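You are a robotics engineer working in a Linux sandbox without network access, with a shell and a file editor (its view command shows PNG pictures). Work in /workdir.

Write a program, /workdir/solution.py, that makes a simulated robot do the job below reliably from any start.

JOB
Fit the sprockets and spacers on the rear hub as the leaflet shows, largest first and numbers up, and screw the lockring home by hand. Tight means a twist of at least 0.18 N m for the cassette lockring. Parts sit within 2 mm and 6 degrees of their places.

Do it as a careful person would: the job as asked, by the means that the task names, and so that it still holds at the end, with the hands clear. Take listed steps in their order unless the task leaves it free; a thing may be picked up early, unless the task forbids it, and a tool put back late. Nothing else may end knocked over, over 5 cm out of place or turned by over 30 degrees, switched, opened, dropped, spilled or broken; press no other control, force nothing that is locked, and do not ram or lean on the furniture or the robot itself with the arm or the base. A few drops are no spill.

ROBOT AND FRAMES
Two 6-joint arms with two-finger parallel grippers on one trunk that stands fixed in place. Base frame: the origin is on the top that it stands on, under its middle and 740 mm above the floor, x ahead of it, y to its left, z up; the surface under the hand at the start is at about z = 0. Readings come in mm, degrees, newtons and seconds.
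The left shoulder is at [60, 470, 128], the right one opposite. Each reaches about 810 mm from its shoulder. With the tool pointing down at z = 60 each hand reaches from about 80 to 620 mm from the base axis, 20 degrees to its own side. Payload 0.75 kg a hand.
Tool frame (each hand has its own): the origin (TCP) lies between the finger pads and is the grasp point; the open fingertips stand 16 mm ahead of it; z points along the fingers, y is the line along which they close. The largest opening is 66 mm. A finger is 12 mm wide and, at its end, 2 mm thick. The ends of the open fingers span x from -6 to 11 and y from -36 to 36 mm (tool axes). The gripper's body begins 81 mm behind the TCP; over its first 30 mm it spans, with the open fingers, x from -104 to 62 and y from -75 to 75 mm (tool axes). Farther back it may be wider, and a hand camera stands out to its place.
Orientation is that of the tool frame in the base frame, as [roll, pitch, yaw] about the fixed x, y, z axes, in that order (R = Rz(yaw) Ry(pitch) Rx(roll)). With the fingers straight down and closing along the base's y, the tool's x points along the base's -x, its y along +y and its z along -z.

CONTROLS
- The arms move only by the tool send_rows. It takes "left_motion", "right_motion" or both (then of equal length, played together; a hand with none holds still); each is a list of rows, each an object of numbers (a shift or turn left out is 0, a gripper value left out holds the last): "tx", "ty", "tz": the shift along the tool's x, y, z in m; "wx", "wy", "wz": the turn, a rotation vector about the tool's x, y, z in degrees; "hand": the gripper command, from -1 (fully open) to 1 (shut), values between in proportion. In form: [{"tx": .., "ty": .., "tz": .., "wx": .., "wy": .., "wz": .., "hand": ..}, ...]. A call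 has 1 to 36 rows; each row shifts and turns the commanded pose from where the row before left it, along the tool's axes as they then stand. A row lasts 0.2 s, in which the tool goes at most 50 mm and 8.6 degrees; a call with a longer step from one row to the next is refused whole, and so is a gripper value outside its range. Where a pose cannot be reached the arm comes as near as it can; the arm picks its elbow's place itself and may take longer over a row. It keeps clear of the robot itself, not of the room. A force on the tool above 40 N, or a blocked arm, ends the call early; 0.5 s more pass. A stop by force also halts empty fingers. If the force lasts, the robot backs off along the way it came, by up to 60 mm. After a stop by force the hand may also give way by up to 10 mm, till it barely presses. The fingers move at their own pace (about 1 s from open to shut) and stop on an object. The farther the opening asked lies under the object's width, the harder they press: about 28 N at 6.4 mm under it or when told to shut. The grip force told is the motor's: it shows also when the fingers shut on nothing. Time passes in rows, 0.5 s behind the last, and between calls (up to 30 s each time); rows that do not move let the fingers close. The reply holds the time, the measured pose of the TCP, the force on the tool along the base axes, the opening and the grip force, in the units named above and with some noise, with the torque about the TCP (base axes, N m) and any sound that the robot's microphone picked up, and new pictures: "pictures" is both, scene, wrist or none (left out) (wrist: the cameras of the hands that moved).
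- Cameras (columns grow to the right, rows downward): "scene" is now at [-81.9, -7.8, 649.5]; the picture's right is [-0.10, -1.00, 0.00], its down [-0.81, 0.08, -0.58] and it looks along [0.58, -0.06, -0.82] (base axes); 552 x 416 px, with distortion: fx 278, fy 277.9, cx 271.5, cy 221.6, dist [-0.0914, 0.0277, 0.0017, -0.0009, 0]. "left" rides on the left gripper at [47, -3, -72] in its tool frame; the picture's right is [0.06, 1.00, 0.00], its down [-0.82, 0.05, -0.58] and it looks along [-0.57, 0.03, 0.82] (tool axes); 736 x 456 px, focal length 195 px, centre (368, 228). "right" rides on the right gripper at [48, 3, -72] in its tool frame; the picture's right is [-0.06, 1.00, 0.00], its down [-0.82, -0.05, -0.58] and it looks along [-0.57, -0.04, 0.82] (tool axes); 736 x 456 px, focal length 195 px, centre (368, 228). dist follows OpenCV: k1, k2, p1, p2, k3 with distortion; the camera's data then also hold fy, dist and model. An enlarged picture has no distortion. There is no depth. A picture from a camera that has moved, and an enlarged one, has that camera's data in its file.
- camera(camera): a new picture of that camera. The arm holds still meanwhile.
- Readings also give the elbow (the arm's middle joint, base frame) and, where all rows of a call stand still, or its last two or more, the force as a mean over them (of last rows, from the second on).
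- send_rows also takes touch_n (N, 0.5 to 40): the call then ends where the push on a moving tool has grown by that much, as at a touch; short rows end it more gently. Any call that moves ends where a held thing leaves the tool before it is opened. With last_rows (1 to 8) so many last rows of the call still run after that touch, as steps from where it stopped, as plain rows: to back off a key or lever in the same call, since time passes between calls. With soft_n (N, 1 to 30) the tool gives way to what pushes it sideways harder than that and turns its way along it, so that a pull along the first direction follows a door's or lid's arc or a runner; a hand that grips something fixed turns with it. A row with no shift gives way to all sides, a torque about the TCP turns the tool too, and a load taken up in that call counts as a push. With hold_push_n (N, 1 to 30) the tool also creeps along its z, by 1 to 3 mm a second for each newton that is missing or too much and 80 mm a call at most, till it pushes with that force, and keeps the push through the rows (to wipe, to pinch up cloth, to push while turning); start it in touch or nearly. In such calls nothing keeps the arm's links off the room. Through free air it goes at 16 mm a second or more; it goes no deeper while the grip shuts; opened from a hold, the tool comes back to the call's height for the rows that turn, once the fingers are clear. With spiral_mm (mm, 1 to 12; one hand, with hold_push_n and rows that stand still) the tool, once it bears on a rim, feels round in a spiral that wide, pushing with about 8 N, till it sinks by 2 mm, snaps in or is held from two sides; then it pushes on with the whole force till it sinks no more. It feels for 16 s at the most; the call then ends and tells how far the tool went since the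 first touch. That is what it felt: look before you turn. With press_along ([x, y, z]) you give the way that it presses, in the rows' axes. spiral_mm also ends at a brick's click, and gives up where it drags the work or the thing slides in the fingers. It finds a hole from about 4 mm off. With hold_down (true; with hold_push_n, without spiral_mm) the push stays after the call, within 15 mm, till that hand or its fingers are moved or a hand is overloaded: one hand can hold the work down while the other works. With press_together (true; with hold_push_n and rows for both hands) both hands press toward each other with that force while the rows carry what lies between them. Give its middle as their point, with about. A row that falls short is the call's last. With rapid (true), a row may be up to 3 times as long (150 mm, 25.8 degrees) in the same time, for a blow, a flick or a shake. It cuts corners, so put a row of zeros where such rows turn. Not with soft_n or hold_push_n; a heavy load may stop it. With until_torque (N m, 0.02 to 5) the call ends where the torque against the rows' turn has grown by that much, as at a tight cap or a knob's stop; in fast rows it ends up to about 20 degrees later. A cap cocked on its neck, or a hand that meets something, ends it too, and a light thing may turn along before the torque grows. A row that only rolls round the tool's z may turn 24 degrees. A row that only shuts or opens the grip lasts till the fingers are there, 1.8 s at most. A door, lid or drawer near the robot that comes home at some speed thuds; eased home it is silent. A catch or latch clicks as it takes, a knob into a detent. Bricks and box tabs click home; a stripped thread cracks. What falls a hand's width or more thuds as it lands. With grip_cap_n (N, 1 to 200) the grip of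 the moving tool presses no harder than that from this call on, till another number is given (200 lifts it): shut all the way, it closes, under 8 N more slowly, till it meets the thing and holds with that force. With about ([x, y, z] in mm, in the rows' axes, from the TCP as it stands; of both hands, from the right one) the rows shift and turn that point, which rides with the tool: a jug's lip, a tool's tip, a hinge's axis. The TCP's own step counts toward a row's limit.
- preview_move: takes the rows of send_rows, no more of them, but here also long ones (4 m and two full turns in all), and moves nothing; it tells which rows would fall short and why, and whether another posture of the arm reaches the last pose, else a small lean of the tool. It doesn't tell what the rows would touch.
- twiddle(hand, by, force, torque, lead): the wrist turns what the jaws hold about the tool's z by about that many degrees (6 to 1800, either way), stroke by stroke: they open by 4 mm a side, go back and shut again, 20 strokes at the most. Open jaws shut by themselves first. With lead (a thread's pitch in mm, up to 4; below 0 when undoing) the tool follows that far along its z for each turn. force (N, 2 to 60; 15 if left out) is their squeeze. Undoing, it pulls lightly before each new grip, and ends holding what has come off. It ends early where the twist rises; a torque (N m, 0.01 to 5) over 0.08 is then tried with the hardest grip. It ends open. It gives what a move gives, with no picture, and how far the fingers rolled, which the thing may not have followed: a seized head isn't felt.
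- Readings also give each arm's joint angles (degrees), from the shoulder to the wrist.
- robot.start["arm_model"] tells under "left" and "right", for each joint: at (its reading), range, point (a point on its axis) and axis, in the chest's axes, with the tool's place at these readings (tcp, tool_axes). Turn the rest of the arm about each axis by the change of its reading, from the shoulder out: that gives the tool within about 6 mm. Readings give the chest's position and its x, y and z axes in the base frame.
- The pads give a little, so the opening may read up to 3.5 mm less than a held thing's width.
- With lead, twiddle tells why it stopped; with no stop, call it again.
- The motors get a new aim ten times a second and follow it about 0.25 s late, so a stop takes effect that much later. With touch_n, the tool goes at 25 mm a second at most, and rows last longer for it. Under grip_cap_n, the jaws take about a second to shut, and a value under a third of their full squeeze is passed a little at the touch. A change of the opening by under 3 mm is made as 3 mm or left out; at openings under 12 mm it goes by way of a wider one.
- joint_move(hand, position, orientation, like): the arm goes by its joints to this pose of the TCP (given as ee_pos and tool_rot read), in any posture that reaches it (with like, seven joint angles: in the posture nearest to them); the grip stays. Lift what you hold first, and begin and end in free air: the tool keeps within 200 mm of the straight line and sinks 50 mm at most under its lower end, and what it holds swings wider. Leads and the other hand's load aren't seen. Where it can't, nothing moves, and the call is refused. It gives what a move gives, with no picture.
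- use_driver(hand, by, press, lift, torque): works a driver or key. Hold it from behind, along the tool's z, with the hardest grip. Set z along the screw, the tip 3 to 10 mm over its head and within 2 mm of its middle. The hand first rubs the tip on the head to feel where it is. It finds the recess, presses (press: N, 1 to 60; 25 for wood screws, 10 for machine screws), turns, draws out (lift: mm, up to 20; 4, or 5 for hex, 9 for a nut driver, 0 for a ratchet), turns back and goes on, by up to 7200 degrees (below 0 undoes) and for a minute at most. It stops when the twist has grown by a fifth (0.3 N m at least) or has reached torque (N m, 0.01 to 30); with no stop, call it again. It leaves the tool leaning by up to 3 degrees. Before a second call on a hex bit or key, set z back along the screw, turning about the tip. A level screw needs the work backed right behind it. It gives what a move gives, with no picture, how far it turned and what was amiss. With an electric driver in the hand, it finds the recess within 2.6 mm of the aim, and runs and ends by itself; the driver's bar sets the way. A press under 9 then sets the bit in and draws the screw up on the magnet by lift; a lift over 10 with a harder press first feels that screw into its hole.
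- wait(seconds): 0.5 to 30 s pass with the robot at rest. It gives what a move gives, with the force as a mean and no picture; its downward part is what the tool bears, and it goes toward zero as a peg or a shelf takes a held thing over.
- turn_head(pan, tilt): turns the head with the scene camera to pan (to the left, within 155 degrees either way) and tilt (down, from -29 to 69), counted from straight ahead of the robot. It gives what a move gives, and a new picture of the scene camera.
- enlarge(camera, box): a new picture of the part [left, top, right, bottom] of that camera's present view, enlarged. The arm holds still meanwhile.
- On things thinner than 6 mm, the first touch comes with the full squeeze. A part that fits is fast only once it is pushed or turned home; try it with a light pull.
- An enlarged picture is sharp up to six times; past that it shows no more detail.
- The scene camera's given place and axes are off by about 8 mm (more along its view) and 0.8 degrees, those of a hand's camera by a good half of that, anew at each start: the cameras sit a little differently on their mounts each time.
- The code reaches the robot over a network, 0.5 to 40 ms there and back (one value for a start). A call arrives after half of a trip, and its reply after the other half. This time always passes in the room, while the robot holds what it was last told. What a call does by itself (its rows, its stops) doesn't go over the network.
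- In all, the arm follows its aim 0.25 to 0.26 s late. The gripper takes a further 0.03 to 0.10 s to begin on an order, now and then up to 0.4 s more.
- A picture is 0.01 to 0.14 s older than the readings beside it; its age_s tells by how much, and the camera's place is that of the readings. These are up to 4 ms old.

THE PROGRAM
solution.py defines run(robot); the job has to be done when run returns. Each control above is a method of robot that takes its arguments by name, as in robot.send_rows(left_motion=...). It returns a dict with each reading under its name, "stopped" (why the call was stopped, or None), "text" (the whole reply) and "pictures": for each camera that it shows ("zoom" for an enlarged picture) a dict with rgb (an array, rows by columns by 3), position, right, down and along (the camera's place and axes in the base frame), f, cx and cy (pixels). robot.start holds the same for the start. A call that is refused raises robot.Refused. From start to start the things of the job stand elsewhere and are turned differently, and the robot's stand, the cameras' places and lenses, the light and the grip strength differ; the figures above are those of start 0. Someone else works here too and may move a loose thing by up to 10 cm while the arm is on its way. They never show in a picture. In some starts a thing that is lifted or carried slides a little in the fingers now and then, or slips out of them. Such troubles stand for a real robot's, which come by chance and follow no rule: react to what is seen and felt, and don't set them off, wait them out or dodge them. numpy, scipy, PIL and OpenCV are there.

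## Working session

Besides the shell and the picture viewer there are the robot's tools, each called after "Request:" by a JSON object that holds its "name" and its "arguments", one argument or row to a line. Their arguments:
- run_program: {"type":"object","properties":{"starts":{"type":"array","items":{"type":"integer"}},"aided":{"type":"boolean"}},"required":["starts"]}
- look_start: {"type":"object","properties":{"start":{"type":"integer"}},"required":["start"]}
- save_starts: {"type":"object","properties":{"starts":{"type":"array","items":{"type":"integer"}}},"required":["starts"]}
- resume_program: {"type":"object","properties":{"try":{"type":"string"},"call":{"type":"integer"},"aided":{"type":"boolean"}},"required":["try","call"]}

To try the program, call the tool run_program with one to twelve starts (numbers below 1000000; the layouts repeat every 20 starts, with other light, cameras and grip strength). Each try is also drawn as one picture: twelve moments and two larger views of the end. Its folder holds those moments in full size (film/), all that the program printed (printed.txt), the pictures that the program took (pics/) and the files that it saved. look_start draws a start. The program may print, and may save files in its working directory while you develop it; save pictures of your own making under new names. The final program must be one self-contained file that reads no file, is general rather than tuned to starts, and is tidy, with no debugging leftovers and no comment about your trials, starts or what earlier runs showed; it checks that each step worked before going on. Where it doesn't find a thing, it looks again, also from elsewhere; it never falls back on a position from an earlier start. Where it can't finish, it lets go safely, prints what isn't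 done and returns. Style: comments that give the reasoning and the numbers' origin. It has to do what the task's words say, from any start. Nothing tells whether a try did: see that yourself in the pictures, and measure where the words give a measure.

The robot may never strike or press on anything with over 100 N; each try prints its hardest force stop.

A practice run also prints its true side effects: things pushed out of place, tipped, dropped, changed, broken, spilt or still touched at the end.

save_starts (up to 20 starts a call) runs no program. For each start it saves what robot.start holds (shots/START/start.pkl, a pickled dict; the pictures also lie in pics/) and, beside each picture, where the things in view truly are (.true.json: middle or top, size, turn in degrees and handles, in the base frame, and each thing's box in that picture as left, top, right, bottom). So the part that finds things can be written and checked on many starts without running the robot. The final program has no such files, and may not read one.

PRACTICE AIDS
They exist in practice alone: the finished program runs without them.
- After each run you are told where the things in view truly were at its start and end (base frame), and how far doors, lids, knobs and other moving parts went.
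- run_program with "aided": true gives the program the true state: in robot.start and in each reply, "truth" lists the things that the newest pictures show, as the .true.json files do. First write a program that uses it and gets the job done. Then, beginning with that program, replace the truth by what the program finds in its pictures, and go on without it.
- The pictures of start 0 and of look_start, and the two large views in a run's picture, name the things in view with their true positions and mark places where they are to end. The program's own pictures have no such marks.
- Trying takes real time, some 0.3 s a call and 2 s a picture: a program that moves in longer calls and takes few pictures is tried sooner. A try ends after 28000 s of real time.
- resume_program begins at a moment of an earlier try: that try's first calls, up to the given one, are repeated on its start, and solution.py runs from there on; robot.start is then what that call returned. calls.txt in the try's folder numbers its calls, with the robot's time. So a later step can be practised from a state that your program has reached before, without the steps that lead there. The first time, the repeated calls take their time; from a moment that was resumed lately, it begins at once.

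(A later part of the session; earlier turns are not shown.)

```bash
cd /workdir && sed -n 420,600p src/h_job.py; cat src/d_models.py src/e_cal.py
```

```text
        for rock in (0, 2, 3):
            start = arm.tool() @ hold.ring
            arm.through([raised(start, 12 * t) @ pose(axes=turn(np.r_[polar(rock * DEG, 12 * t), 0])) @ inverse(hold.ring)
                         for t in np.linspace(0.1, 1, 10)])
            if (arm.tool() @ hold.ring)[2, 3] > HUB_TOP + 3:
                return
            self.watch(part)
        raise Trouble("the %s sticks on the hub" % part.name)

    def press_home(self, part):
        """Press down a part that hangs on the hub, with a fingertip on either side and one on its high side."""
        self.use(part.side)
        arm = self.arm
        opening = np.clip(2 * part.radius - 12, 36.5, 62)
        grip = Grip((-4, 0, part.thickness), opening, 10)
        level = flat_pose(*self.hub[:2, 3], part.pose[2, 3])
        heading = azimuth(arm, HUB_PLACE)
        if tilt_of(part.pose) > 2 * DEG:
            heading += wrapped(np.arctan2(part.pose[1, 2], part.pose[0, 2]) + np.pi / 2 - heading, np.pi)
        heading = heading_for(arm, lambda heading: [grip.at(level, heading, 0, above) for above in (-8, 40)], heading)
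        travel(arm, grip.at(level, heading, 0, 20), hand=hand_for(opening))
        settle(arm, grip.at(level, heading, 0, 10), 0.7, 3)
        corners = [(0, 0, 10, 0), (0, 0, -5, 0), (1.5, 0, -7, 5), (0, 1.5, -7, 0), (-1.5, 0, -8, -5), (0, -1.5, -8, 0), (0, 0, -8, 0)]
        arm.through([grip.at(flat_pose(x, y, z) @ level, heading + twist * DEG)
                     for x, y, z, twist in steps(corners, [10, 3, 3, 3, 3, 2])])
        log('  pressed home', tips_of(arm.tool()), arm.force)  # dbg
        arm.move(raised(arm.tool(), 30), 10)

    def fit(self, part):
        """Get a sprocket or spacer onto its seat, from wherever it is."""
        pressed = False
        for attempt in range(14):
            log('== ' if attempt == 0 else '-- ', part.name, truth(part))  # dbg
            try:
                self.find(part)
                on_hub, height = apart(part.pose, self.hub) < 3, part.pose[2, 3]
                if on_hub and height < part.seat + 2 and tilt_of(part.pose) < 4 * DEG:
                    part.pose = flat_pose(*self.hub[:2, 3], part.seat)
                    return
                if on_hub and (not pressed or height < HUB_TOP - 6):
                    pressed = True
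                    self.press_home(part)
                elif self.handy(part):
                    pressed = False
                    self.use(part.side)
                    first, second = self.headings(part, part.pose)
                    travel(self.arm, part.grip.at(part.pose, first, 0, 28), hand=hand_for(part.grip.open))
                    self.pick(part, first, attempt < 3)
                    self.thread(part, second)
                    self.let_go(part)
                else:
                    self.fetch(part)
            except Trouble as trouble:
                log('TROUBLE', trouble)  # dbg
                self.free(part)
        raise Failure("the %s does not get onto its seat" % part.name)

    def handy(self, part):
        """Whether the part lies so that its proper grip can take it."""
        return min(apart(part.pose, self.hub), apart(part.pose, part.home)) < 7 and tilt_of(part.pose) < 12 * DEG

    # The lockring

    def start_ring(self, ring):
        """Set the held lockring on the hub and stir it, pressing, until it is centred in the thread."""
        arm, hold = self.arm, ring.hold
        post = flat_pose(*self.hub[:3, 3], self.headings(ring, self.hub)[1] - hold.bearing)
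        travel(arm, hold.over(post, 0, 0, 5.5, 0))
        self.watch(ring)
        # The wrist turns it about its own axis, so it has to sit square in the fingers.
        if tilt_of(inverse(hold.meant) @ hold.ring) > 5 * DEG:
            raise Trouble("the lockring has slid askew in the fingers")
        settle(arm, hold.over(post, 0, 0, 4, 0), 0.5, 1.5)
        corners = [(0, 0, 4), (0, 0, -4), (1.5, 0, -5), (0, 1.5, -5), (-1.5, 0, -5), (0, -1.5, -5), (0, 0, -5)]
        arm.through([hold.over(post, *row, 0) for row in steps(corners, [14, 2, 2, 2, 2, 2])])
        log('  down ', fmt(hold.against(post, arm.tool())), arm.force)  # dbg

    def stroke(self, ring):
        """Turn the held lockring clockwise as far as the wrist goes, let go and turn back.  True once it is tight."""
        arm, twist = self.arm, 0.0
        start = arm.q[5]
        arm.roll(-160, 5, until_torque=0.15)
        log('  turned ', '%.0f' % ((arm.q[5] - start) / DEG), arm.force, arm.reply['left_moment'], arm.opening)  # dbg
        # The twist as read includes the wrist's own friction, up to 0.1 N m; 0.4 is safely over 0.18.
        while arm.q[5] > start - 155 * DEG and twist < 0.4 and self.strained < 45:
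            if arm.roll(-4, 1, rest=3):
                raise Trouble("the hand was stopped while tightening")
            twist = arm.reply["left_moment"][2]
            self.strained += 4 * (twist > 0.27)
            log('  tight ', '%.0f' % ((arm.q[5] - start) / DEG), arm.reply['left_moment'], arm.opening)  # dbg
        ring.pose, ring.hold = flat_pose(*(arm.tool() @ ring.hold.ring)[:3, 3]), None
        arm.relax()
        arm.grip(50)
        arm.move(raised(arm.tool(), 6), 10)
        arm.roll((start - arm.aim[5]) / DEG, 20)
        return twist >= 0.4 or self.strained >= 45

    def lock(self, ring):
        """Screw the lockring home.  A stroke of 160 degrees takes it 0.47 mm down; it has some 5 mm to go."""
        self.strained, tight, in_view = 0, False, False
        for attempt in range(40):
            log('== ' if attempt == 0 else '-- ', ring.name, truth(ring))  # dbg
            try:
                if not (in_view and self.see_ring(ring)):
                    self.find(ring)
                in_view = False
                caught = apart(ring.pose, self.hub) < 3 and ring.pose[2, 3] < HUB_TOP - 1.2
                if tight:
                    if caught and ring.pose[2, 3] < ring.seat + 2:
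                        return
                    raise Failure("the lockring has gone tight before it is home")
                if not self.handy(ring):
                    self.fetch(ring)
                    continue
                self.use(ring.side)
                heading = self.headings(ring, ring.pose)[0]
                if caught:
                    ring.pose = flat_pose(*ring.pose[:3, 3])
                    travel(self.arm, ring.grip.at(ring.pose, heading, 0, 6), hand=hand_for(50))
                    settle(self.arm, ring.grip.at(ring.pose, heading), 1.0, 1.5)
                    self.arm.grip(0)
                    ring.hold = Hold(ring.grip, ring.pose, heading)
                    log('  grip ', tips_of(self.arm.tool()), self.arm.opening)  # dbg
                    if abs(self.arm.opening - ring.grip.width) > 2:
                        raise Trouble("the fingers have missed the lockring")
                else:
                    travel(self.arm, ring.grip.at(ring.pose, heading, 0, 28), hand=hand_for(ring.grip.open))
                    self.pick(ring, heading, attempt < 3)
                    self.start_ring(ring)
                tight, in_view = self.stroke(ring), True
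            except Trouble as trouble:
                log('TROUBLE', trouble)  # dbg
                self.free(ring)
        raise Failure("the lockring does not get tight")

    def see_ring(self, ring):
        """See the lockring from where a stroke has left the hand."""
        view = self.arm.look_at(self.hub[:3, 3], 35)
        self.hub = see_hub(view, self.hub)
        fit = see_on_hub(view, ring, self.hub)
        note(view, ring.shape, fit, 'ring')  # dbg
        if fit.share > 0.45:
            ring.pose = fit.pose
        return fit.share > 0.45


def whole(robot):
    job = Job(robot)
    *stack, ring = job.parts
    try:
        job.survey(robot.start["pictures"]["scene"])
        for part in stack:
            job.fit(part)
        job.lock(ring)
    finally:
        if job.arm:
            park(job.arm)

# ---------------------------------------------------------------------------
# The work board and the parts, measured in enlarged pictures.  The board's frame
# has its origin under the board's middle, on the table, with x away from the robot.
# ---------------------------------------------------------------------------

BOARD_TOP = 30.0
BOARD_HALF = (130.0, 270.0)
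PEG_TOP = 52.0
RIB_TOP = 48.0  # the parts rest on ribs round the pegs
PEGS = [(45, 175), (-80, 89), (60, -215), (-80, 157), (-65, -115), (-80, 225), (55, -110), (-65, -210)]
HUB_PLACE = (30.0, 0.0)
HUB_TOP = 153.0
SPLINE_PITCH = 40 * DEG

MAT = polygon(rectangle(129.6, 269.6) + (0.3, 0), BOARD_TOP, 5, 5, tint=blueness)
FRAME = polygon(rectangle(49.15, 59.15) + HUB_PLACE, 37.8, 4, 3, tint=lambda rgb: -blueness(rgb))
ROUGH_BOARD = [polygon(rectangle(*BOARD_HALF), BOARD_TOP, 18, 5, tint=blueness),
               merged([circle(13.9, PEG_TOP, 7, peg, tint=woodiness) for peg in PEGS[1:]])]


def teeth(count, z, wall):
    """A sprocket's outline, for a 12.7 mm chain, with a gap toward -y."""
    tip = 6.35 / np.sin(np.pi / count) + 1.7

    def outline(u):
        depth = np.interp(np.abs(u - np.round(u)), [0, .06, .12, .18, .25, .32, .38, .44, .5],
                          [5.16, 4.97, 4.57, 3.62, 2.18, 0.93, 0.05, 0, 0])
        return np.c_[polar(tip - depth, (u / count - 0.25) * 2 * np.pi), z + 0 * u]
    u = np.add.outer(np.arange(count), [-.45, -.3, -.2, -.09, 0, .09, .2, .3, .45]).ravel()
    return Edges(outline(u), outline(u + 0.015) - outline(u - 0.015), wall=wall)


def bore(z):
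    """The splined bore: nine notches, one toward -y."""
    points, along = [], []
    for notch in np.arange(9) * SPLINE_PITCH - np.pi / 2:
        for radius, degrees in ((17.44, -5), (17.44, 0), (17.44, 5), (16.25, 15), (16.25, 20), (16.25, 25)):
            points.append(polar(radius, notch + degrees * DEG))
            along.append(polar(1, notch + (degrees - 90) * DEG))
        for side in (-1, 1):
            points.append(polar(16.9, notch + side * 10.1 * DEG))
            along.append(polar(side, notch + side * 10.1 * DEG))
    flat = np.zeros(len(points))
    return Edges(np.c_[points, flat + z], np.c_[along, flat])


def hexagon(apothem, z):
    return polygon(polar(apothem / np.cos(30 * DEG), (np.arange(6) * 60 - 90) * DEG), z, 0.8, 0.8)


# The axle's nut in the recess of the hub, from the middle of the hub's top.  It shows through a held ring.
NUT = [hexagon(5.65, -2.0), hexagon(6.52, -2.7)]


def scene_colours(picture, points):
    """The colours that the head's camera sees at points of the base frame, and where they tell anything."""
    seen = apply(inverse(camera_pose(picture)), points)
    flat = seen[..., :2] / np.maximum(seen[..., 2:], 1.0)
    square = np.minimum(np.sum(flat ** 2, -1, keepdims=True), 2.0)
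    view, distortion = View(picture, np.eye(4)), picture["dist"]
    pixels = view.centre + view.focal * flat * (1 + distortion[0] * square + distortion[1] * square ** 2)
    rgb = view.colour(pixels)
    return rgb, view.shows(pixels) & (rgb.mean(-1) > 35)  # the arms are black


def find_board(picture):
    """How well the head's camera shows a blue board, and its pose in the base frame, to about 15 mm."""
    cell = 4.0
    x, y = np.meshgrid(np.arange(-100, 800, cell), np.arange(-600, 600, cell), indexing="ij")
    rgb, lit = scene_colours(picture, np.dstack([x, y, BOARD_TOP + 0 * x]))
    blue = np.where(lit, np.where(blueness(rgb) > 0.3, 1.0, -1.0), 0.0).astype(np.float32)
    best = (0.0, None)
    u, v = np.meshgrid(*[np.arange(-85, 86) * cell] * 2, indexing="ij")
    for yaw in np.arange(-30, 31, 2) * DEG:
        beyond = np.maximum(np.abs(u * np.cos(yaw) + v * np.sin(yaw)) - BOARD_HALF[0],
                            np.abs(v * np.cos(yaw) - u * np.sin(yaw)) - BOARD_HALF[1])
        band = (-np.sign(beyond) * (np.abs(beyond) < 24)).astype(np.float32)
        merit = cv2.filter2D(blue, -1, band, borderType=cv2.BORDER_CONSTANT) / np.abs(band).sum()
        at = np.unravel_index(merit.argmax(), merit.shape)
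        if merit[at] > best[0]:
            best = (merit[at], flat_pose(x[at], y[at], 0, yaw))
    return best


def fit_board(view, search):
    """Fit the mat and the vise's frame, first trying turns of the camera up to `search` degrees."""
    eye = view.camera[:3, 3]
    far = np.sum(np.cross(FRAME.along, UP) * (eye - FRAME.points), 1) < 0  # the near sides show their foot
    shape = [MAT, Edges(FRAME.points[far], FRAME.along[far], FRAME.tint)]
    view.hide([(HUB_PLACE[0] + x, HUB_PLACE[1] + y, z) for x in (-32, 32) for y in (-32, 32) for z in (40, HUB_TOP)])
    if not search:
        return Fit([(view, shape)], np.eye(4), spread(40, 10), (2, 1, 1))
    steps = np.arange(-search, search + 0.1, 2) * DEG
    poses = np.array([view.camera @ pose((0, 0, z), turn((a, b, c))) @ inverse(view.camera)
                      for z in (-12, 0, 12) for a in steps for b in steps for c in steps])
    starts = poses[np.argsort(-view.score(ROUGH_BOARD, poses, 4.0))[:4]]
    fits = [Fit([(view, shape)], np.eye(4), spread(40, 10), (10, 6, 3, 1, 1), start) for start in starts]
    return max(fits, key=lambda fit: fit.found)


# ---------------------------------------------------------------------------
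# Getting about, and calibrating a hand against the board
# ---------------------------------------------------------------------------

TIP = 16.0  # the fingertips stand this far ahead of the tool's origin
TRAVEL_HEIGHT = HUB_TOP + 27  # of the fingertips: clears the hub with a part in hand and a sagging arm


def tips_at(place, axes):
    """The tool pose that puts the point between the fingertips at `place`."""
    return pose(np.asarray(place, float) - TIP * axes[:, 2], axes)


def tips_of(tool):
    return apply(tool, (0, 0, TIP))


def aloft(tool):
    return raised(tool, max(0.0, TRAVEL_HEIGHT - tips_of(tool)[2]))


def azimuth(arm, place):
    """The direction from the arm's shoulder to a place."""
    x, y = np.asarray(place[:2]) - apply(inverse(arm.board), arm.pivots[0])[:2]
    return np.arctan2(y, x)


def rise(arm):
    if tips_of(arm.tool())[2] < TRAVEL_HEIGHT - 8:
        arm.move(aloft(arm.tool()))


def travel(arm, goal, **options):
    """Go to a pose: straight if it is close by, else up, over everything and down."""
    twist = twist_between(arm.tool(), goal)
    if np.linalg.norm(twist[:3]) > 45 or np.linalg.norm(twist[3:]) > 20 * DEG:
        q = arm.posture(aloft(goal))
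        if q is None:
            raise Trouble("the %s arm cannot reach that far" % arm.side)
        rise(arm)
        arm.go(arm.swing(q), **options)
    arm.move(goal, **options)


def settle(arm, goal, across, height):
    """Move slowly, and again, until the fingertips are within so many mm: the joints stick and slip."""
    for _ in range(5):
        arm.move(goal, 4)
        miss = tips_of(arm.tool()) - tips_of(goal)
        if np.linalg.norm(miss[:2]) < across and abs(miss[2]) < height:
            return


def park(arm, camera_ahead=True):
    """Put the hand to its own side, high up and out of the other's way."""
    axes = hand_axes(-0.1 * arm.sign, 0.35, camera_ahead)
    rise(arm)
    arm.go(arm.swing(arm.posture(inverse(arm.board) @ pose((270, 280 * arm.sign, 230), axes))))


def reaches(arm, goals, room):
    return all(arm.room(arm.posture(goal)) > room for goal in goals)


def heading_for(arm, goals, preferred):
    """The heading near the preferred one that keeps the joints well off their limits at all `goals`."""
    def merit(heading):
        postures = [arm.posture(goal) for goal in goals(heading)]
        room = min(arm.room(q) for q in postures)
        if room < 0:
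            return -np.inf
        return min(room, 8 * DEG) - 0.2 * abs(heading - preferred)
    for span in (40, 176):
        best = max(preferred + np.arange(-span, span + 1, 8) * DEG, key=merit)
        if merit(best) > -np.inf:
            return best
    raise Trouble("the %s arm finds no posture" % arm.side)


# Where the left hand looks at the board from (mirrored for the right): the place of the
# fingertips, heading, lean, camera ahead.  They vary every joint over its working range.
STATIONS = [(-70, 120, 230, 10, 0, False), (-90, 170, 140, 60, -15, False), (-60, 110, 200, -60, 5, False),
            (-50, 40, 200, 0, 25, False), (-20, 40, 200, 30, 30, True), (-40, 170, 130, 40, 20, True),
            (20, 170, 140, 70, 0, True)]


def sight(arm, shot, search):
    """What a picture tells of the camera's pose against the board."""
    view = arm.view_from(*shot)
    fit = fit_board(view, search)
    log('   station share %.2f found %d' % (fit.share, fit.found))  # dbg
    return shot[1], inverse(fit.pose) @ view.camera, fit.root


def calibrate(arm):
    """Look at the board from several postures until the hand's true place is known.  True if it is."""
    shots, pairs, sights = [], [], []
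    arm.calibration = np.zeros_like(arm.calibration)
    for x, y, z, heading, lean, camera_ahead in STATIONS:
        place = (x, y * arm.sign, z)
        axes = hand_axes(azimuth(arm, place) + arm.sign * heading * DEG, lean * DEG, camera_ahead)
        q = arm.posture(tips_at(place, axes))
        if q is None:
            continue
        arm.go(arm.swing(q))
        picture = arm.robot.camera(camera=arm.side)["pictures"][arm.side]
        pairs.append((arm.reading, camera_pose(picture)))
        shots.append((picture, arm.joints_for(picture, arm.q), arm.opening))
        # The hand starts up to 6 degrees off; each picture narrows that down.
        sights.append(sight(arm, shots[-1], (8, 6, 4, 4, 2, 2, 2)[len(sights)]))
        arm.calibrate(sights)
    arm.reconcile(pairs)
    shots = [(picture, arm.joints_for(picture, q), opening) for picture, q, opening in shots]
    arm.calibrate([(shot[1], *seen[1:]) for shot, seen in zip(shots, sights)])
    # Fit all pictures again, from where the calibration now puts them.
    misses = arm.calibrate([sight(arm, shot, 0) for shot in shots])
    log(arm.side, 'calibrated', misses)  # dbg
    # Right fits agree to within some 6 standard deviations; a wrong edge is off by tens.
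    return len(misses) >= 5 and misses.max() < 15
```

```bash
cd /workdir && cat src/f_parts.py src/g_see.py
```

```text
# ---------------------------------------------------------------------------
# The parts and the ways to hold them
# ---------------------------------------------------------------------------

class Grip:
    """A way to take a ring.

    The tool's point `pad` (x, z) goes to the ring's point `hold` (along the hand's heading,
    across it, up); by default that is the fingertips' lowest corner.  The shut fingers then
    stand `width` apart.  `play` is how much lower and higher the ring may safely sit in them.
    """

    def __init__(self, hold, width, lean, camera_ahead=True, pad=None, play=(-2.5, 2.2), wedged=False):
        x, z = pad or (-1.7 if camera_ahead else 8.3, TIP)
        self.pad = np.array([x, 0, z])
        self.tool = pose(hold, hand_axes(0, lean * DEG, camera_ahead)) @ pose(-self.pad)
        self.width, self.play, self.wedged = width, play, wedged
        self.side = np.sign(hold[1])
        self.open = min(width + 11, 66)

    def at(self, ring, heading, ahead=0.0, above=0.0):
        """The tool's pose at a ring, or so far ahead of and above that."""
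        return ring @ flat_pose(0, 0, 0, heading - yaw_of(ring)) @ flat_pose(ahead, 0, above) @ self.tool


class Hold:
    """A ring in the fingers; `ring` is its pose in the tool's frame."""

    def __init__(self, grip, ring, heading):
        self.grip, self.bearing, self.taken_at = grip, heading - yaw_of(ring), ring[2, 3]
        self.ring = self.meant = inverse(grip.at(ring, heading)) @ ring
        # A ring goes over a post tilted.  Held by its wall, it has that side high, so that
        # pressing down levels it; held across, it has the side away from the hand high.
        self.way = flat_pose(0, 0, 0, self.bearing + grip.side * 90 * DEG)

    def over(self, post, ahead, across, above, tilt):
        """The tool pose that holds the ring so far from a post's top; `ahead` is toward its high side."""
        ring = post @ self.way @ pose((ahead, across, above), turn((0, -tilt * DEG, 0))) @ inverse(self.way)
        return ring @ inverse(self.ring)

    def against(self, post, tool):
        """The ring's pose against a post, in those same directions."""
        return inverse(post @ self.way) @ tool @ self.ring @ self.way


class Part:
    """A ring-shaped part; its origin is the middle of its underside.

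    `shape` holds its edges, outline first, and `rough` circles that fit it at any turn.
    `home` is where it is laid out and `seat` the height at which it belongs on the hub.
    """

    def __init__(self, name, shape, rough, radius, thickness, home, seat, grip, teeth=0):
        self.name, self.shape, self.rough, self.teeth = name, shape, rough, teeth
        self.radius, self.reach, self.thickness, self.seat, self.grip = radius, radius, thickness, seat, grip
        self.home = self.pose = flat_pose(*home)
        self.side = "left" if home[1] >= 0 else "right"
        self.hold = None

    def post(self, place, turned):
        """The pose for it at a place.  Sprockets are laid out in line with the hub's
        splines and keep that turn; a plain ring may take any."""
        return flat_pose(*place, 0.0 if self.teeth else turned)

    def stray_grips(self):
        """Grips that work on the bare mat: one finger in the bore and one outside."""
        wall = self.radius - BORE
        low = max(self.thickness - 5, -1)
        return [Grip((lean / 9 - 5, side * (BORE + wall / 2), low), wall - 1, lean, camera_ahead)
                for lean in (3, 18, 33) for side in (-1, 1) for camera_ahead in (True, False)]


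BORE = 16.8


def sprocket(name, count, thickness, peg, seat, grip):
    radius = 6.35 / np.sin(np.pi / count)
    rough = [circle(radius - 0.9, thickness, 24, tint=greyness), circle(radius - 0.9, thickness, 24),
             circle(BORE, thickness, 12, hole=True, tint=greyness), circle(BORE, thickness, 12, hole=True)]
    return Part(name, [teeth(count, thickness, 2), bore(thickness)], rough, radius + 0.4, thickness,
                (*peg, RIB_TOP), seat, grip, count)


def cluster(peg, seat):
    # The three joined sprockets are too wide for the hand and are taken by their wall, the
    # inner finger 5 mm down the bore.  That leaves 7 mm of the bore free for the hub.
    part = sprocket("sprocket cluster", 21, 12.2, peg, seat, Grip((-4.8, 29.3, 7.4), 27.5, 8, play=(-1.2, 3)))
    part.shape = [teeth(28, 2.2, 2.2), teeth(21, 12.2, 0), bore(12.2)]
    part.rough.append(circle(55.8, 2.2, 24, tint=greyness))
    part.reach = 59
    return part


def spacer(number, peg, seat):
    shape = [circle(20.85, 2.8, 72, tint=redness, wall=2.8), circle(17.6, 2.8, 72, hole=True, tint=redness, wall=2.8)]
    rough = [circle(22.5, 2.8, 24, tint=redness), circle(16.0, 2.8, 24, hole=True, tint=redness)]
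    return Part(number + " spacer", shape, rough, 20.85, 2.8, (*peg, RIB_TOP), seat, Grip((-1.5, 0, -4.2), 40.4, 24))


def lockring():
    shape = [circle(19.6, 13.4, 60), circle(10.5, 13.5, 48, hole=True)]
    rough = [circle(19.6, 13.4, 24, tint=goldness), circle(10.5, 13.4, 16, hole=True)]
    # Upright and on the axis of the wrist, which turns it.
    part = Part("lockring", shape, rough, 19.6, 13.5, (-82, 0, BOARD_TOP), 147, Grip((0, 0, 10), 37.6, 0, False, (0, TIP)))
    part.stray_grips = lambda: [Grip((lean / 9 - 5, 0, 8), 37.6, lean, camera_ahead)
                                for lean in (3, 18, 33) for camera_ahead in (True, False)]
    return part


def cassette():
    """The parts in the leaflet's order.  The hand leans so that its camera looks down on them."""
    # The 17-tooth is 70 mm across, 4 more than the hand opens.  The open fingers reach past its
    # middle and are drawn back until it wedges between their rear edges.
    wedge = Grip((4.5, 0, -1.5), 65, 35, pad=(-8.4, -3), wedged=True)
    return [cluster(PEGS[0], 122),
            spacer("first", PEGS[1], 134),
            sprocket("17-tooth sprocket", 17, 2, PEGS[2], 137, wedge),
            spacer("second", PEGS[3], 139),
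            sprocket("15-tooth sprocket", 15, 2, PEGS[4], 142, Grip((-1.5, 0, -4.5), 61.7, 28)),
            spacer("third", PEGS[5], 144),
            sprocket("13-tooth sprocket", 13, 2, PEGS[6], 147, Grip((-1.5, 0, -4.2), 53.8, 28)),
            # The fingertips must stay above the collar's foot, or they stand on the 13-tooth.
            sprocket("collared sprocket", 11, 5, PEGS[7], 149, Grip((-1.5, 0, 0.3), 45.8, 28, play=(-1.5, 1.3))),
            lockring()]


class Relief:
    """How high the board and the things on it stand, on a grid of millimetres, with 2 to spare."""

    def __init__(self, parts, board):
        discs = [(HUB_PLACE, 30, 116), (HUB_PLACE, 17.5, HUB_TOP)]  # the flanges and the splines
        for place, radius in (((0, 0, 0), 55), ((60, 470, 0), 100), ((60, -470, 0), 100)):  # the trunk and the shoulders
            discs.append((apply(inverse(board), place)[:2], radius, 400))
        for peg in PEGS:
            discs += [(peg, 22, RIB_TOP), (peg, 15, PEG_TOP)]
        for part in parts:
            x, y, z = part.pose[:3, 3]
            discs += [((x, y), part.reach, z + min(part.thickness, 7.2)), ((x, y), part.radius, z + part.thickness)]
        x, y = np.ogrid[-700:700, -700:700]
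        self.tops = np.where(x > 200, 265.0, 0.0) + 0 * y  # the leaflet stands behind the board
        for (u, v), half, top in (((0, 0), BOARD_HALF, BOARD_TOP), (HUB_PLACE, (51, 61), 38), (HUB_PLACE, (42, 52), 48)):
            self.tops = np.maximum(self.tops, top * ((np.abs(x - u) < half[0]) & (np.abs(y - v) < half[1])))
        for (u, v), radius, top in discs:
            self.tops = np.maximum(self.tops, top * (np.hypot(x - u, y - v) < radius + 2))

    def under(self, points):
        cells = np.clip(np.rint(points[..., :2]).astype(int) + 700, 0, 1399)
        return self.tops[cells[..., 0], cells[..., 1]]

    def clearance(self, tool, opening):
        """How far the hand stays clear.  Its tips may touch; farther up it should keep some way off."""
        sections = [(16, (-2, 8.5), (0, 3)), (0, (-7.5, 12), (0, 9)), (-18, (-14, 0, 15), (0, 17)),
                    (-35, (-21, 0, 19), (0, 26)), (-60, (-24, 0, 24), (0, 24, 47))]
        fingers = [(x, side * (opening / 2 + y), z) for z, xs, ys in sections for x in xs for y in ys for side in (-1, 1)]
        body = [(x, y, -81) for x in np.linspace(-104, 62, 13) for y in np.linspace(-75, 75, 11)]
        camera = [(x, y, -60) for x in (40, 58, 75) for y in (-20, 0, 20)]
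        hand = np.array(fingers + body + camera)
        points = apply(tool, hand)
        return np.min(points[:, 2] - self.under(points) - np.clip(0.15 * (TIP - hand[:, 2]), 0, 8) + 3)


# ---------------------------------------------------------------------------
# Seeing the parts.  A right fit finds 50 to 95 % of its edge points, a wrong one under 40.
# ---------------------------------------------------------------------------

REACHES = (3, 2, 1.2, 0.7, 0.4, 0.4)


def apart(A, B):
    """The level distance between two poses, or between a stack of poses and one."""
    return np.linalg.norm(A[..., :2, 3] - B[:2, 3], axis=-1)


def likeliest(view, shape, poses, slack, count=1):
    """The poses that score best, with a slack in mm."""
    pixels = max(1.0, slack * view.scale(poses[len(poses) // 2, :3, 3]))
    return poses[np.argsort(-view.score(shape, poses, pixels))[:count]]


def scattered(centre, doubt, count):
    """Motions that scatter a thing at random round the pose `centre`."""
    twists = np.random.default_rng(0).normal(size=(count, 6)) * doubt
    poses = np.tile(np.eye(4), (count, 1, 1))
    poses[:, :3, :3], poses[:, :3, 3] = Rotation.from_rotvec(twists[:, 3:]).as_matrix(), twists[:, :3]
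    return centre @ poses @ inverse(centre)


def best_of(fits):
    return max(fits, key=lambda fit: fit.found)


def see_hub(view, hub):
    """The hub's place, if its nut shows: the vise slides by a millimetre or so in its frame."""
    shifts = np.arange(-2.4, 2.5, 0.3)
    start, = likeliest(view, NUT, np.array([flat_pose(x, y, 0) @ hub for x in shifts for y in shifts]), 0.0)
    fit = Fit([(view, NUT)], start, spread((0.5, 0.5, 0.1), (0.01, 0.01, 1)), (0.4, 0.3))
    note(view, NUT, fit, 'hub')  # dbg
    return flat_pose(*fit.pose[:2, 3], HUB_TOP) if fit.share > 0.35 else hub


def see_at_home(view, part):
    """Fit a part that lies level in its place, give or take its play on the peg."""
    shifts = np.arange(-4, 4.1)
    turns = yaw_of(part.pose) + np.arange(-9, 10, 3) * DEG if part.teeth else (0.0,)
    poses = np.array([part.home @ flat_pose(x, y, 0, a) for x in shifts for y in shifts for a in turns])
    start, = likeliest(view, part.shape, poses, 0.6)
    return Fit([(view, part.shape)], start, spread((3, 3, 0.7), (0.5, 0.5, 5)), REACHES[2:])


def see_on_hub(view, part, hub):
    """Fit a part that sits level on the hub, at any height.  The hub fills the bore, so that is left out."""
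    shape = part.shape if part.name == "lockring" else part.shape[:-1]
    # A toothed outline is easily mistaken for those under it, so it is only tried on the hub's axis.
    shifts = (0.0,) if part.teeth else np.arange(-2, 2.1, 0.5)
    poses = np.array([flat_pose(x, y, z - HUB_TOP) @ hub
                      for x in shifts for y in shifts for z in np.arange(part.seat - 1, HUB_TOP + 2)])
    return best_of(Fit([(view, shape)], start, spread((1, 1, 3), 3), REACHES[2:])
                   for start in likeliest(view, shape, poses, 0.3, 3))


def see_in_hand(view, part, guess, pad):
    """Fit a held part, which may have slid, or swung about the finger pads."""
    def fit_from(start):
        return Fit([(view, part.shape)], start, spread(3, 6), REACHES)
    near = fit_from(guess)
    if near.share > 0.7:
        return near
    starts = list(likeliest(view, part.shape, scattered(pad, spread((2, 1, 2), (6, 8, 3)), 4000) @ guess, 0.8, 5))
    if part.teeth:
        starts += [guess @ flat_pose(0, 0, 0, a * DEG) for a in (-16, -12, -8, -4, 4, 8, 12, 16)]
    other = best_of(map(fit_from, starts))
    # A ring looks much the same at the mirrored tilt, so another pose must be clearly better.
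    return other if other.found > 1.2 * near.found else near


def see_anyhow(view, part, poses):
    """Fit a part at any tilt and turn, from the likeliest of many rough poses."""
    def fit_from(start, shape):
        return Fit([(view, shape)], start, spread(5, 10), REACHES)
    fits = []
    for start in likeliest(view, part.rough, poses, 3.2, 8):
        start = Fit([(view, part.rough if part.teeth else part.shape)], start, spread(6, 12), (5, 4, 3)).pose
        if part.teeth:
            turns = np.array([flat_pose(0, 0, 0, a * DEG) for a in np.arange(0, 54, 1.5)])
            start, = likeliest(view, part.shape[:-1], start @ turns, 1.0)
        fits.append(fit_from(start, part.shape))
    fit = best_of(fits)
    if part.teeth:
        # The teeth fit at every pitch; the nine notches of the bore tell which is right.
        turns = np.array([flat_pose(0, 0, 0, k * 2 * np.pi / part.teeth) for k in range(part.teeth)])
        fits = [fit_from(start, part.shape) for start in likeliest(view, part.shape, fit.pose @ turns, 0.3, 6)]
        # Where the pattern repeats, the part has most likely turned least.
        fit = max(fits, key=lambda fit: fit.found - 2 * abs(wrapped(yaw_of(fit.pose) - yaw_of(part.pose))))
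    return fit


def resting_poses(part, place, span, relief):
    """Poses in which a part may have come to rest round a place: flat, or leaning on something."""
    shifts = np.arange(-span, span + 1, 3.0)
    places = np.stack(np.meshgrid(shifts, shifts, 0.0), -1).reshape(-1, 3) + np.r_[place, 0]
    underside = np.vstack([circle(part.reach - 3, 0, 12).points, circle(BORE + 2, 0, 8).points])
    tilts = [(0, 0)] + [(tilt, way) for tilt in (12, 25, 40) for way in range(0, 360, 45)]
    stacks = []
    for tilt, way in tilts:
        poses = np.tile(pose(axes=turn(np.r_[polar(tilt * DEG, way * DEG), 0])), (len(places), 1, 1))
        points = apply(poses[0], underside)
        poses[:, :3, 3] = places
        poses[:, 2, 3] = np.max(relief.under(places[:, None] + points) - points[:, 2], 1)
        stacks.append(poses)
    # It may also have slid on along the mat, under the rim of another part.
    under = stacks[0].copy()
    under[:, 2, 3] = np.minimum(under[:, 2, 3], BOARD_TOP)
    return stacks + [under]


def changes(before, after, board, part, others):
    """Places where the head's camera sees something new of the part's size, the plainest first."""
    cell = 3.0
    x, y = np.meshgrid(np.arange(-400, 200, cell), np.arange(-550, 550, cell), indexing="ij")
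    z = BOARD_TOP * ((np.abs(x) < BOARD_HALF[0] + 15) & (np.abs(y) < BOARD_HALF[1] + 10))
    (old, was_lit), (new, lit) = (scene_colours(picture, apply(board, np.dstack([x, y, z]))) for picture in (before, after))
    lit = cv2.erode((lit & was_lit).astype(np.uint8), np.ones((5, 5))) > 0
    new = new * np.median(old[lit] / np.maximum(new[lit], 1), 0)

    def novelty(cells):
        near = np.ones((cells, cells))
        return np.linalg.norm(new - np.clip(new, cv2.erode(old, near), cv2.dilate(old, near)), axis=-1)
    # A colour only counts as new if no cell near by had it.  Beside the board the arms show,
    # and they do not park exactly alike, so there "near by" is wider.
    step = np.where(z > 0, novelty(3), novelty(13))
    change = lit * np.clip(step / 30 - 0.25, 0, 1)
    # The hub, the emptied pegs and the parts that have been moved have changed as well.
    for other in others + [part]:
        if apart(other.pose, other.home) > 5 or other is part:
            for place in (other.home,) if other is part else (other.home, other.pose):
                eye = apply(inverse(board), after["position"])
                u, v, _ = eye + (place[:3, 3] - eye) * (eye[2] - BOARD_TOP) / (eye[2] - place[2, 3] - other.thickness / 2)
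                change[np.hypot(x - u, y - v) < 1.15 * other.reach + 8] *= 0.15
    size = 2 * int(part.reach / cell + 1) + 1
    merit = cv2.filter2D(change, -1, cv2.getStructuringElement(cv2.MORPH_ELLIPSE, (size, size)).astype(float))
    places = []
    for _ in range(4):
        at = np.unravel_index(merit.argmax(), merit.shape)
        places.append(np.array([x[at], y[at]]))
        log('   change', places[-1], '%.0f' % merit[at])  # dbg
        merit[np.hypot(x - x[at], y - y[at]) < part.reach + 15] = 0
    return places
```

```bash
cd /workdir && cat src/b_vision.py dev/log.py dev/x20.py dev/ed.py dev/none.py; nproc
```

```text
# ---------------------------------------------------------------------------
# Pictures and edge fitting
# ---------------------------------------------------------------------------

def blueness(rgb):
    return 4 * (rgb[..., 2] - rgb[..., 0]) / (rgb.sum(-1) + 40)


def woodiness(rgb):
    return (rgb[..., 0] - rgb[..., 2] + 0.3 * rgb[..., 1]) / 130


def redness(rgb):
    return 3 * (rgb[..., 0] - rgb[..., 1]) / (rgb.sum(-1) + 40)


def greyness(rgb):
    return -4 * np.ptp(rgb, axis=-1) / (rgb.sum(-1) + 40)


def goldness(rgb):
    return 1.5 * (rgb[..., 0] + rgb[..., 1] - 2 * rgb[..., 2]) / (rgb.sum(-1) + 40)


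class Edges:
    """Points on a thing's edges, in its own frame.

    `along` is the edge's direction, with the thing on its left as seen from the
    camera.  `tint` is a colour measure that is higher on the thing than beside
    it, or None where that depends on the background.  `wall` is how far the
    side goes down from the edge: where the side shows, its foot is the outline.
    """

    def __init__(self, points, along, tint=None, wall=0.0):
        self.points = np.array(points, float)
        self.along = along / np.linalg.norm(along, axis=1, keepdims=True)
        self.tint, self.wall = tint, wall

    def outline(self, eye):
        """The points that make the outline for a camera at `eye`."""
        if not self.wall:
            return self.points
        shows = np.sum(np.cross(self.along, UP) * (eye - self.points), 1) > 0
        return self.points - np.outer(shows, UP * self.wall)


def circle(radius, z, count, centre=(0, 0), hole=False, **looks):
    angle = np.arange(count) * 2 * np.pi / count
    along = np.c_[-np.sin(angle), np.cos(angle), 0 * angle]
    return Edges(np.c_[polar(radius, angle) + centre, z + 0 * angle], -along if hole else along, **looks)


def polygon(corners, z, step, margin, **looks):
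    """The sides of a counter-clockwise polygon, short of its corners by `margin`."""
    corners = np.c_[corners, np.full(len(corners), z)]
    points, along = [], []
    for a, b in zip(corners, np.roll(corners, -1, 0)):
        length = np.linalg.norm(b - a)
        for t in np.linspace(margin, length - margin, max(2, round(length / step))):
            points.append(a + (b - a) * t / length)
            along.append(b - a)
    return Edges(points, np.array(along), **looks)


def rectangle(x, y):
    return np.array([(-x, -y), (x, -y), (x, y), (-x, y)])


def merged(edges):
    return Edges(np.vstack([e.points for e in edges]), np.vstack([e.along for e in edges]),
                 edges[0].tint, edges[0].wall)


class View:
    """A picture, with the pose of its camera in the frame of the board."""

    def __init__(self, picture, camera):
        self.rgb = np.asarray(picture["rgb"], np.float32)
        self.camera, self.focal = camera, picture["f"]
        self.centre = np.array([picture["cx"], picture["cy"]]) - 0.5
        self.size = np.array(self.rgb.shape[1::-1])
        self.hidden = np.zeros(self.rgb.shape[:2], np.float32)
        self.blurred = {}

    def pixels(self, in_camera):
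        return self.centre + self.focal * in_camera[..., :2] / np.maximum(in_camera[..., 2:], 1.0)

    def project(self, points):
        return self.pixels(apply(inverse(self.camera), points))

    def scale(self, point):
        """Pixels per mm at a point."""
        return self.focal / max(apply(inverse(self.camera), point)[2], 20.0)

    @staticmethod
    def sample(image, pixels):
        flat = pixels.reshape(-1, 2).astype(np.float32)
        rows = np.vstack([flat, np.zeros((-len(flat) % 4096, 2), np.float32)]).reshape(-1, 4096, 2)
        values = cv2.remap(image, rows, None, cv2.INTER_LINEAR, borderMode=cv2.BORDER_REPLICATE)
        return values.reshape(-1, *image.shape[2:])[:len(flat)].reshape(pixels.shape[:-1] + image.shape[2:])

    def colour(self, pixels, blur=0.8):
        if blur not in self.blurred:
            self.blurred[blur] = cv2.GaussianBlur(self.rgb, (0, 0), blur)
        return self.sample(self.blurred[blur], pixels)

    def shows(self, pixels, margin=2.0):
        inside = np.all((pixels > margin) & (pixels < self.size - 1 - margin), -1)
        return inside & (self.sample(self.hidden, pixels) < 0.01)

    def hide(self, corners):
        """Leave out what lies behind the convex body with these corners."""
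        hull = cv2.convexHull(np.clip(self.project(corners), -9000, 9000).astype(np.int32))
        cv2.fillConvexPoly(self.hidden, hull, 1.0)

    def trace(self, points, along, poses):
        """Pixels and outward normals of edge points, for one pose or a stack of them."""
        T = inverse(self.camera) @ poses
        axes = np.swapaxes(T[..., :3, :3], -1, -2)
        in_camera = points @ axes + T[..., None, :3, 3]
        pixels = self.pixels(in_camera)
        way = self.pixels(in_camera + 0.01 * along @ axes) - pixels
        normals = way[..., ::-1] * [-1, 1] / (np.linalg.norm(way, axis=-1, keepdims=True) + 1e-12)
        return pixels, normals, self.shows(pixels) & (in_camera[..., 2] > 15)

    def match(self, edges, T, reach):
        """For each edge point, the likeliest colour step within `reach` pixels across it."""
        points = edges.outline(apply(inverse(T), self.camera[:3, 3]))
        pixels, normals, visible = self.trace(points, edges.along, T)
        points, pixels, normals = points[visible], pixels[visible], normals[visible]
        if not len(points):
            return points, pixels, normals, 0
        across = np.arange(-np.ceil(reach) - 1, np.ceil(reach) + 1.1, 0.5)
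        line = pixels[:, None] + across[:, None] * normals[:, None]
        colours = self.colour(line)
        step = np.linalg.norm(colours[:, 2:] - colours[:, :-2], axis=2)
        before, here, after = step[:, :-2], step[:, 1:-1], step[:, 2:]
        peak = (here >= before) & (here >= after) & (here > 4) & self.shows(line[:, 2:-2])
        merit = np.sqrt(here)
        if edges.tint:
            tint = edges.tint(colours)
            merit = np.sqrt(np.clip(tint[:, :-4] - tint[:, 4:], 0, None))
            peak &= merit > 0.2
        merit = peak * merit * np.exp(-0.5 * (across[2:-2] / reach) ** 2)
        best = np.arange(len(points)), merit.argmax(1)
        curve = np.minimum(before[best] - 2 * here[best] + after[best], -1e-6)
        shift = across[best[1] + 2] + 0.25 * (before[best] - after[best]) / curve
        found = peak[best]
        return points[found], (pixels + shift[:, None] * normals)[found], normals[found], len(points)

    def score(self, shape, poses, slack):
        """How well each of many poses puts the shape on colour steps, give or take `slack` pixels."""
        total = 0.0
        for edges in shape:
            points = edges.outline(apply(inverse(poses[len(poses) // 2]), self.camera[:3, 3]))
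            pixels, normals, visible = self.trace(points, edges.along, poses)
            blur = round(max(1.0, slack / 2))
            inner, outer = (self.colour(pixels + side * slack * normals, blur) for side in (-1, 1))
            if edges.tint:
                step = edges.tint(inner) - edges.tint(outer)
            else:
                step = np.linalg.norm(inner - outer, axis=-1) / 150
            total = total + np.sum(visible * np.clip(step, -0.1, 0.5), -1)
        return total


class Fit:
    """The pose at which a shape's edges meet those in the pictures.

    `sights` pairs views with shapes (lists of Edges), `doubt` is the spread of
    the guess and `reaches` the narrowing search, in mm.  `share` is the part of
    the visible points that found their edge, `weight` the information matrix.
    """

    def __init__(self, sights, guess, doubt, reaches, start=None):
        T = guess if start is None else start
        for reach in reaches:
            matches, self.visible = [], 0
            for view, shape in sights:
                span = np.clip(reach * view.scale(T[:3, 3]), 2.0, 40.0)
                for edges in shape:
                    *match, visible = view.match(edges, T, span)
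                    matches.append((view, max(0.4, 0.2 * span), *match))
                    self.visible += visible
            for _ in range(4):
                self.weight, self.found = np.zeros((6, 6)), 0
                pull = twist_between(guess, T) / doubt ** 2
                for view, noise, points, pixels, normals in matches:
                    to_camera = inverse(view.camera) @ T
                    seen = apply(to_camera, points)
                    miss = np.sum((view.pixels(seen) - pixels) * normals, 1)
                    slope = np.c_[normals, -np.sum(normals * seen[:, :2], 1) / seen[:, 2]]
                    slope = (slope * view.focal / seen[:, 2:]) @ to_camera[:3, :3]
                    slope = np.c_[slope, np.cross(points, slope)]
                    # Neighbouring points err alike, so each counts as no better than a pixel.
                    trust = 1 / (1 + (miss / noise) ** 2) ** 2 / max(1.0, noise) ** 2
                    self.weight += slope.T @ (slope * trust[:, None])
                    pull += slope.T @ (miss * trust)
                    self.found += np.sum(np.abs(miss) < 0.8)
                T = nudged(T, -np.linalg.solve(self.weight + np.diag(doubt ** -2.0), pull))
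        self.pose = T
        self.share = self.found / max(self.visible, 1)
        values, vectors = np.linalg.eigh(self.weight)
        self.root = np.sqrt(np.maximum(values, 0))[:, None] * vectors.T


import pickle, time, traceback, base64
np.set_printoptions(precision=2, suppress=True, linewidth=170)
class Logged:
    def __init__(s, robot):
        s.r = robot; s.start = robot.start; s.Refused = robot.Refused; s.log = []; s.truth = {}; s.spacers = []; s.hook = None; s.add('start', {}, robot.start); s.notes = []
    def add(s, name, k, r):
        r = dict(r)
        T = r.get('truth') or []
        for t in T: s.truth[t['name']] = t
        if any('spacer' in t['name'] for t in T): s.spacers = [t for t in T if 'spacer' in t['name']]
        if r.get('pictures'): r['pictures'] = {c: dict(p, rgb=cv2.imencode('.png', np.ascontiguousarray(p['rgb']))[1]) for c, p in r['pictures'].items()}
        s.log.append((name, k, r))
    def __getattr__(s, name):
        def f(**k):
            if s.hook: k = s.hook(name, k)
            r = getattr(s.r, name)(**k); s.add(name, k, r); return r
        return f
    def note(s, kind, **k): s.notes.append((len(s.log) - 1, kind, k))
    def save(s): pickle.dump((s.log, s.notes), open('log.pkl', 'wb'))
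def truth(part):
    T = ROBOT.truth
    if 'cassette work board' not in T: return ''
    key = {'17': 'seventeen', '15': 'fifteen', '13': 'thirteen', 'co': 'collared', 'lo': 'lockring', 'sp': 'cluster'}.get(part.name[:2])
    b = np.array(T['cassette work board']['centre']) * [1, 1, 0]
    ts = [t for n, t in T.items() if key in n] if key else ROBOT.spacers
    return 'TRUE ' + ' '.join('(%d %d %d y%d t%d)' % (*(t['centre'] - b), t['yaw'] + 90, t['tilt']) for t in ts)
def fmt(T): return '[%.2f %.2f %.2f | %.1f %.1f %.1f]' % (*T[:3, 3], *(turn_vector(T @ flat_pose(0, 0, 0, -yaw_of(T)))[:2] / DEG if 0 else turn_vector((T @ flat_pose(0, 0, 0, -yaw_of(T)))[:3, :3])[:2] / DEG), yaw_of(T) / DEG)
LINES = []
def log(*a): LINES.append('%3d ' % (len(ROBOT.log) - 1) + ' '.join(map(str, a)))
def note(view, shape, fit, tag, *more):
    ROBOT.note('fit', cam=view.camera, shape=[(e.points, e.along, e.wall) for e in shape], pose=fit.pose, tag=tag, share=fit.share); log(' %-8s' % tag, fmt(fit.pose), 'sh %.2f' % fit.share, *more)
def run(robot):
    global ROBOT
    ROBOT = r = Logged(robot)
    try: experiment(r); log('DONE')
    except (Trouble, Failure) as e: log('FAILED', e)
    except Exception: log(traceback.format_exc()[-900:])
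    finally: r.save(); open('lines.txt', 'w').write('\n'.join(LINES) + '\n'); print(LINES[-1])
def snapshot(job):
    return pickle.dumps(dict(arms={s: {k: v for k, v in a.__dict__.items() if k not in ('robot', 'reply')} for s, a in job.arms.items()}, side=job.arm and job.arm.side,
                             poses=[p.pose for p in job.parts], hub=job.hub, board=job.board))
def restore(robot, blob):
    d = pickle.loads(blob); job = Job.__new__(Job); job.robot = robot; job.parts = cassette(); job.arms = {}
    for s, a in d['arms'].items():
        job.arms[s] = arm = Arm.__new__(Arm); arm.__dict__.update(a); arm.robot = robot; arm.take(robot.start)
    job.arm = job.arms.get(d['side']); job.hub, job.board = d['hub'], d['board']
    for p, T in zip(job.parts, d['poses']): p.pose = T
    return job
def yaw():
    return [(t['name'][:6], t['centre'], t['yaw'], t['tilt'], t['foot_top_z']) for n, t in ROBOT.truth.items() if 'lockring' in n]
def regrip(job, ring, off=0):
    job.see_ring(ring); heading = job.headings(ring, job.hub)[1] + off * DEG
    ring.pose = flat_pose(*ring.pose[:3, 3])
    travel(job.arm, ring.grip.at(ring.pose, heading, 0, 6), hand=hand_for(50))
    settle(job.arm, ring.grip.at(ring.pose, heading), 1.0, 1.5); job.arm.grip(0)
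def tighten(job, n):
    arm = job.arm
    arm.roll(-160, 5, until_torque=0.15); log('  turned', yaw(), arm.reply['left_moment'])
    for _ in range(n):
        arm.roll(-4, 1, rest=3); log('  tight', yaw(), arm.reply['left_moment'])


def experiment(robot):
    job = restore(robot, base64.b64decode(STATE)); ring = job.parts[-1]; arm = job.arm
    regrip(job, ring, -30)
    def show(t): log(t, '%.1f %.1f' % (arm.q[5] / DEG, (arm.aim[5] - arm.q[5]) / DEG), yaw()[0][2], arm.reply['left_moment'], arm.force, arm.opening)
    arm.roll(20, 5); show('back')
    arm.through([raised(arm.tool(), -z) for z in (3, 6, 8)]); show('down')
    for k in range(3):
        arm.roll(-100, 5, until_torque=0.15); show('turned')
        for _ in range(6):
            arm.roll(-4, 1, rest=3); show(' tight')
            if arm.reply['left_moment'][2] > .35: break
        if k < 2:
            for _ in range(5): arm.roll(2, 1, rest=3); show(' undo')
        else:
            arm.relax(); show('relax'); arm.roll(20, 1, until_torque=0.15); show('undo until'); arm.send([], rest=3); show('rest')
    for l in LINES: print(l)
def edit(p, pairs):
    p='/workdir/src/'+p; s=open(p).read()
    for a,b in pairs:
        if isinstance(a,tuple):
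            i=s.index(a[0]); j=s.index(a[1],i); s=s[:i]+b+s[j:]
        else:
            assert a in s,(p,a); s=s.replace(a,b)
    open(p,'w').write(s)
def experiment(robot): whole(robot)
2
```

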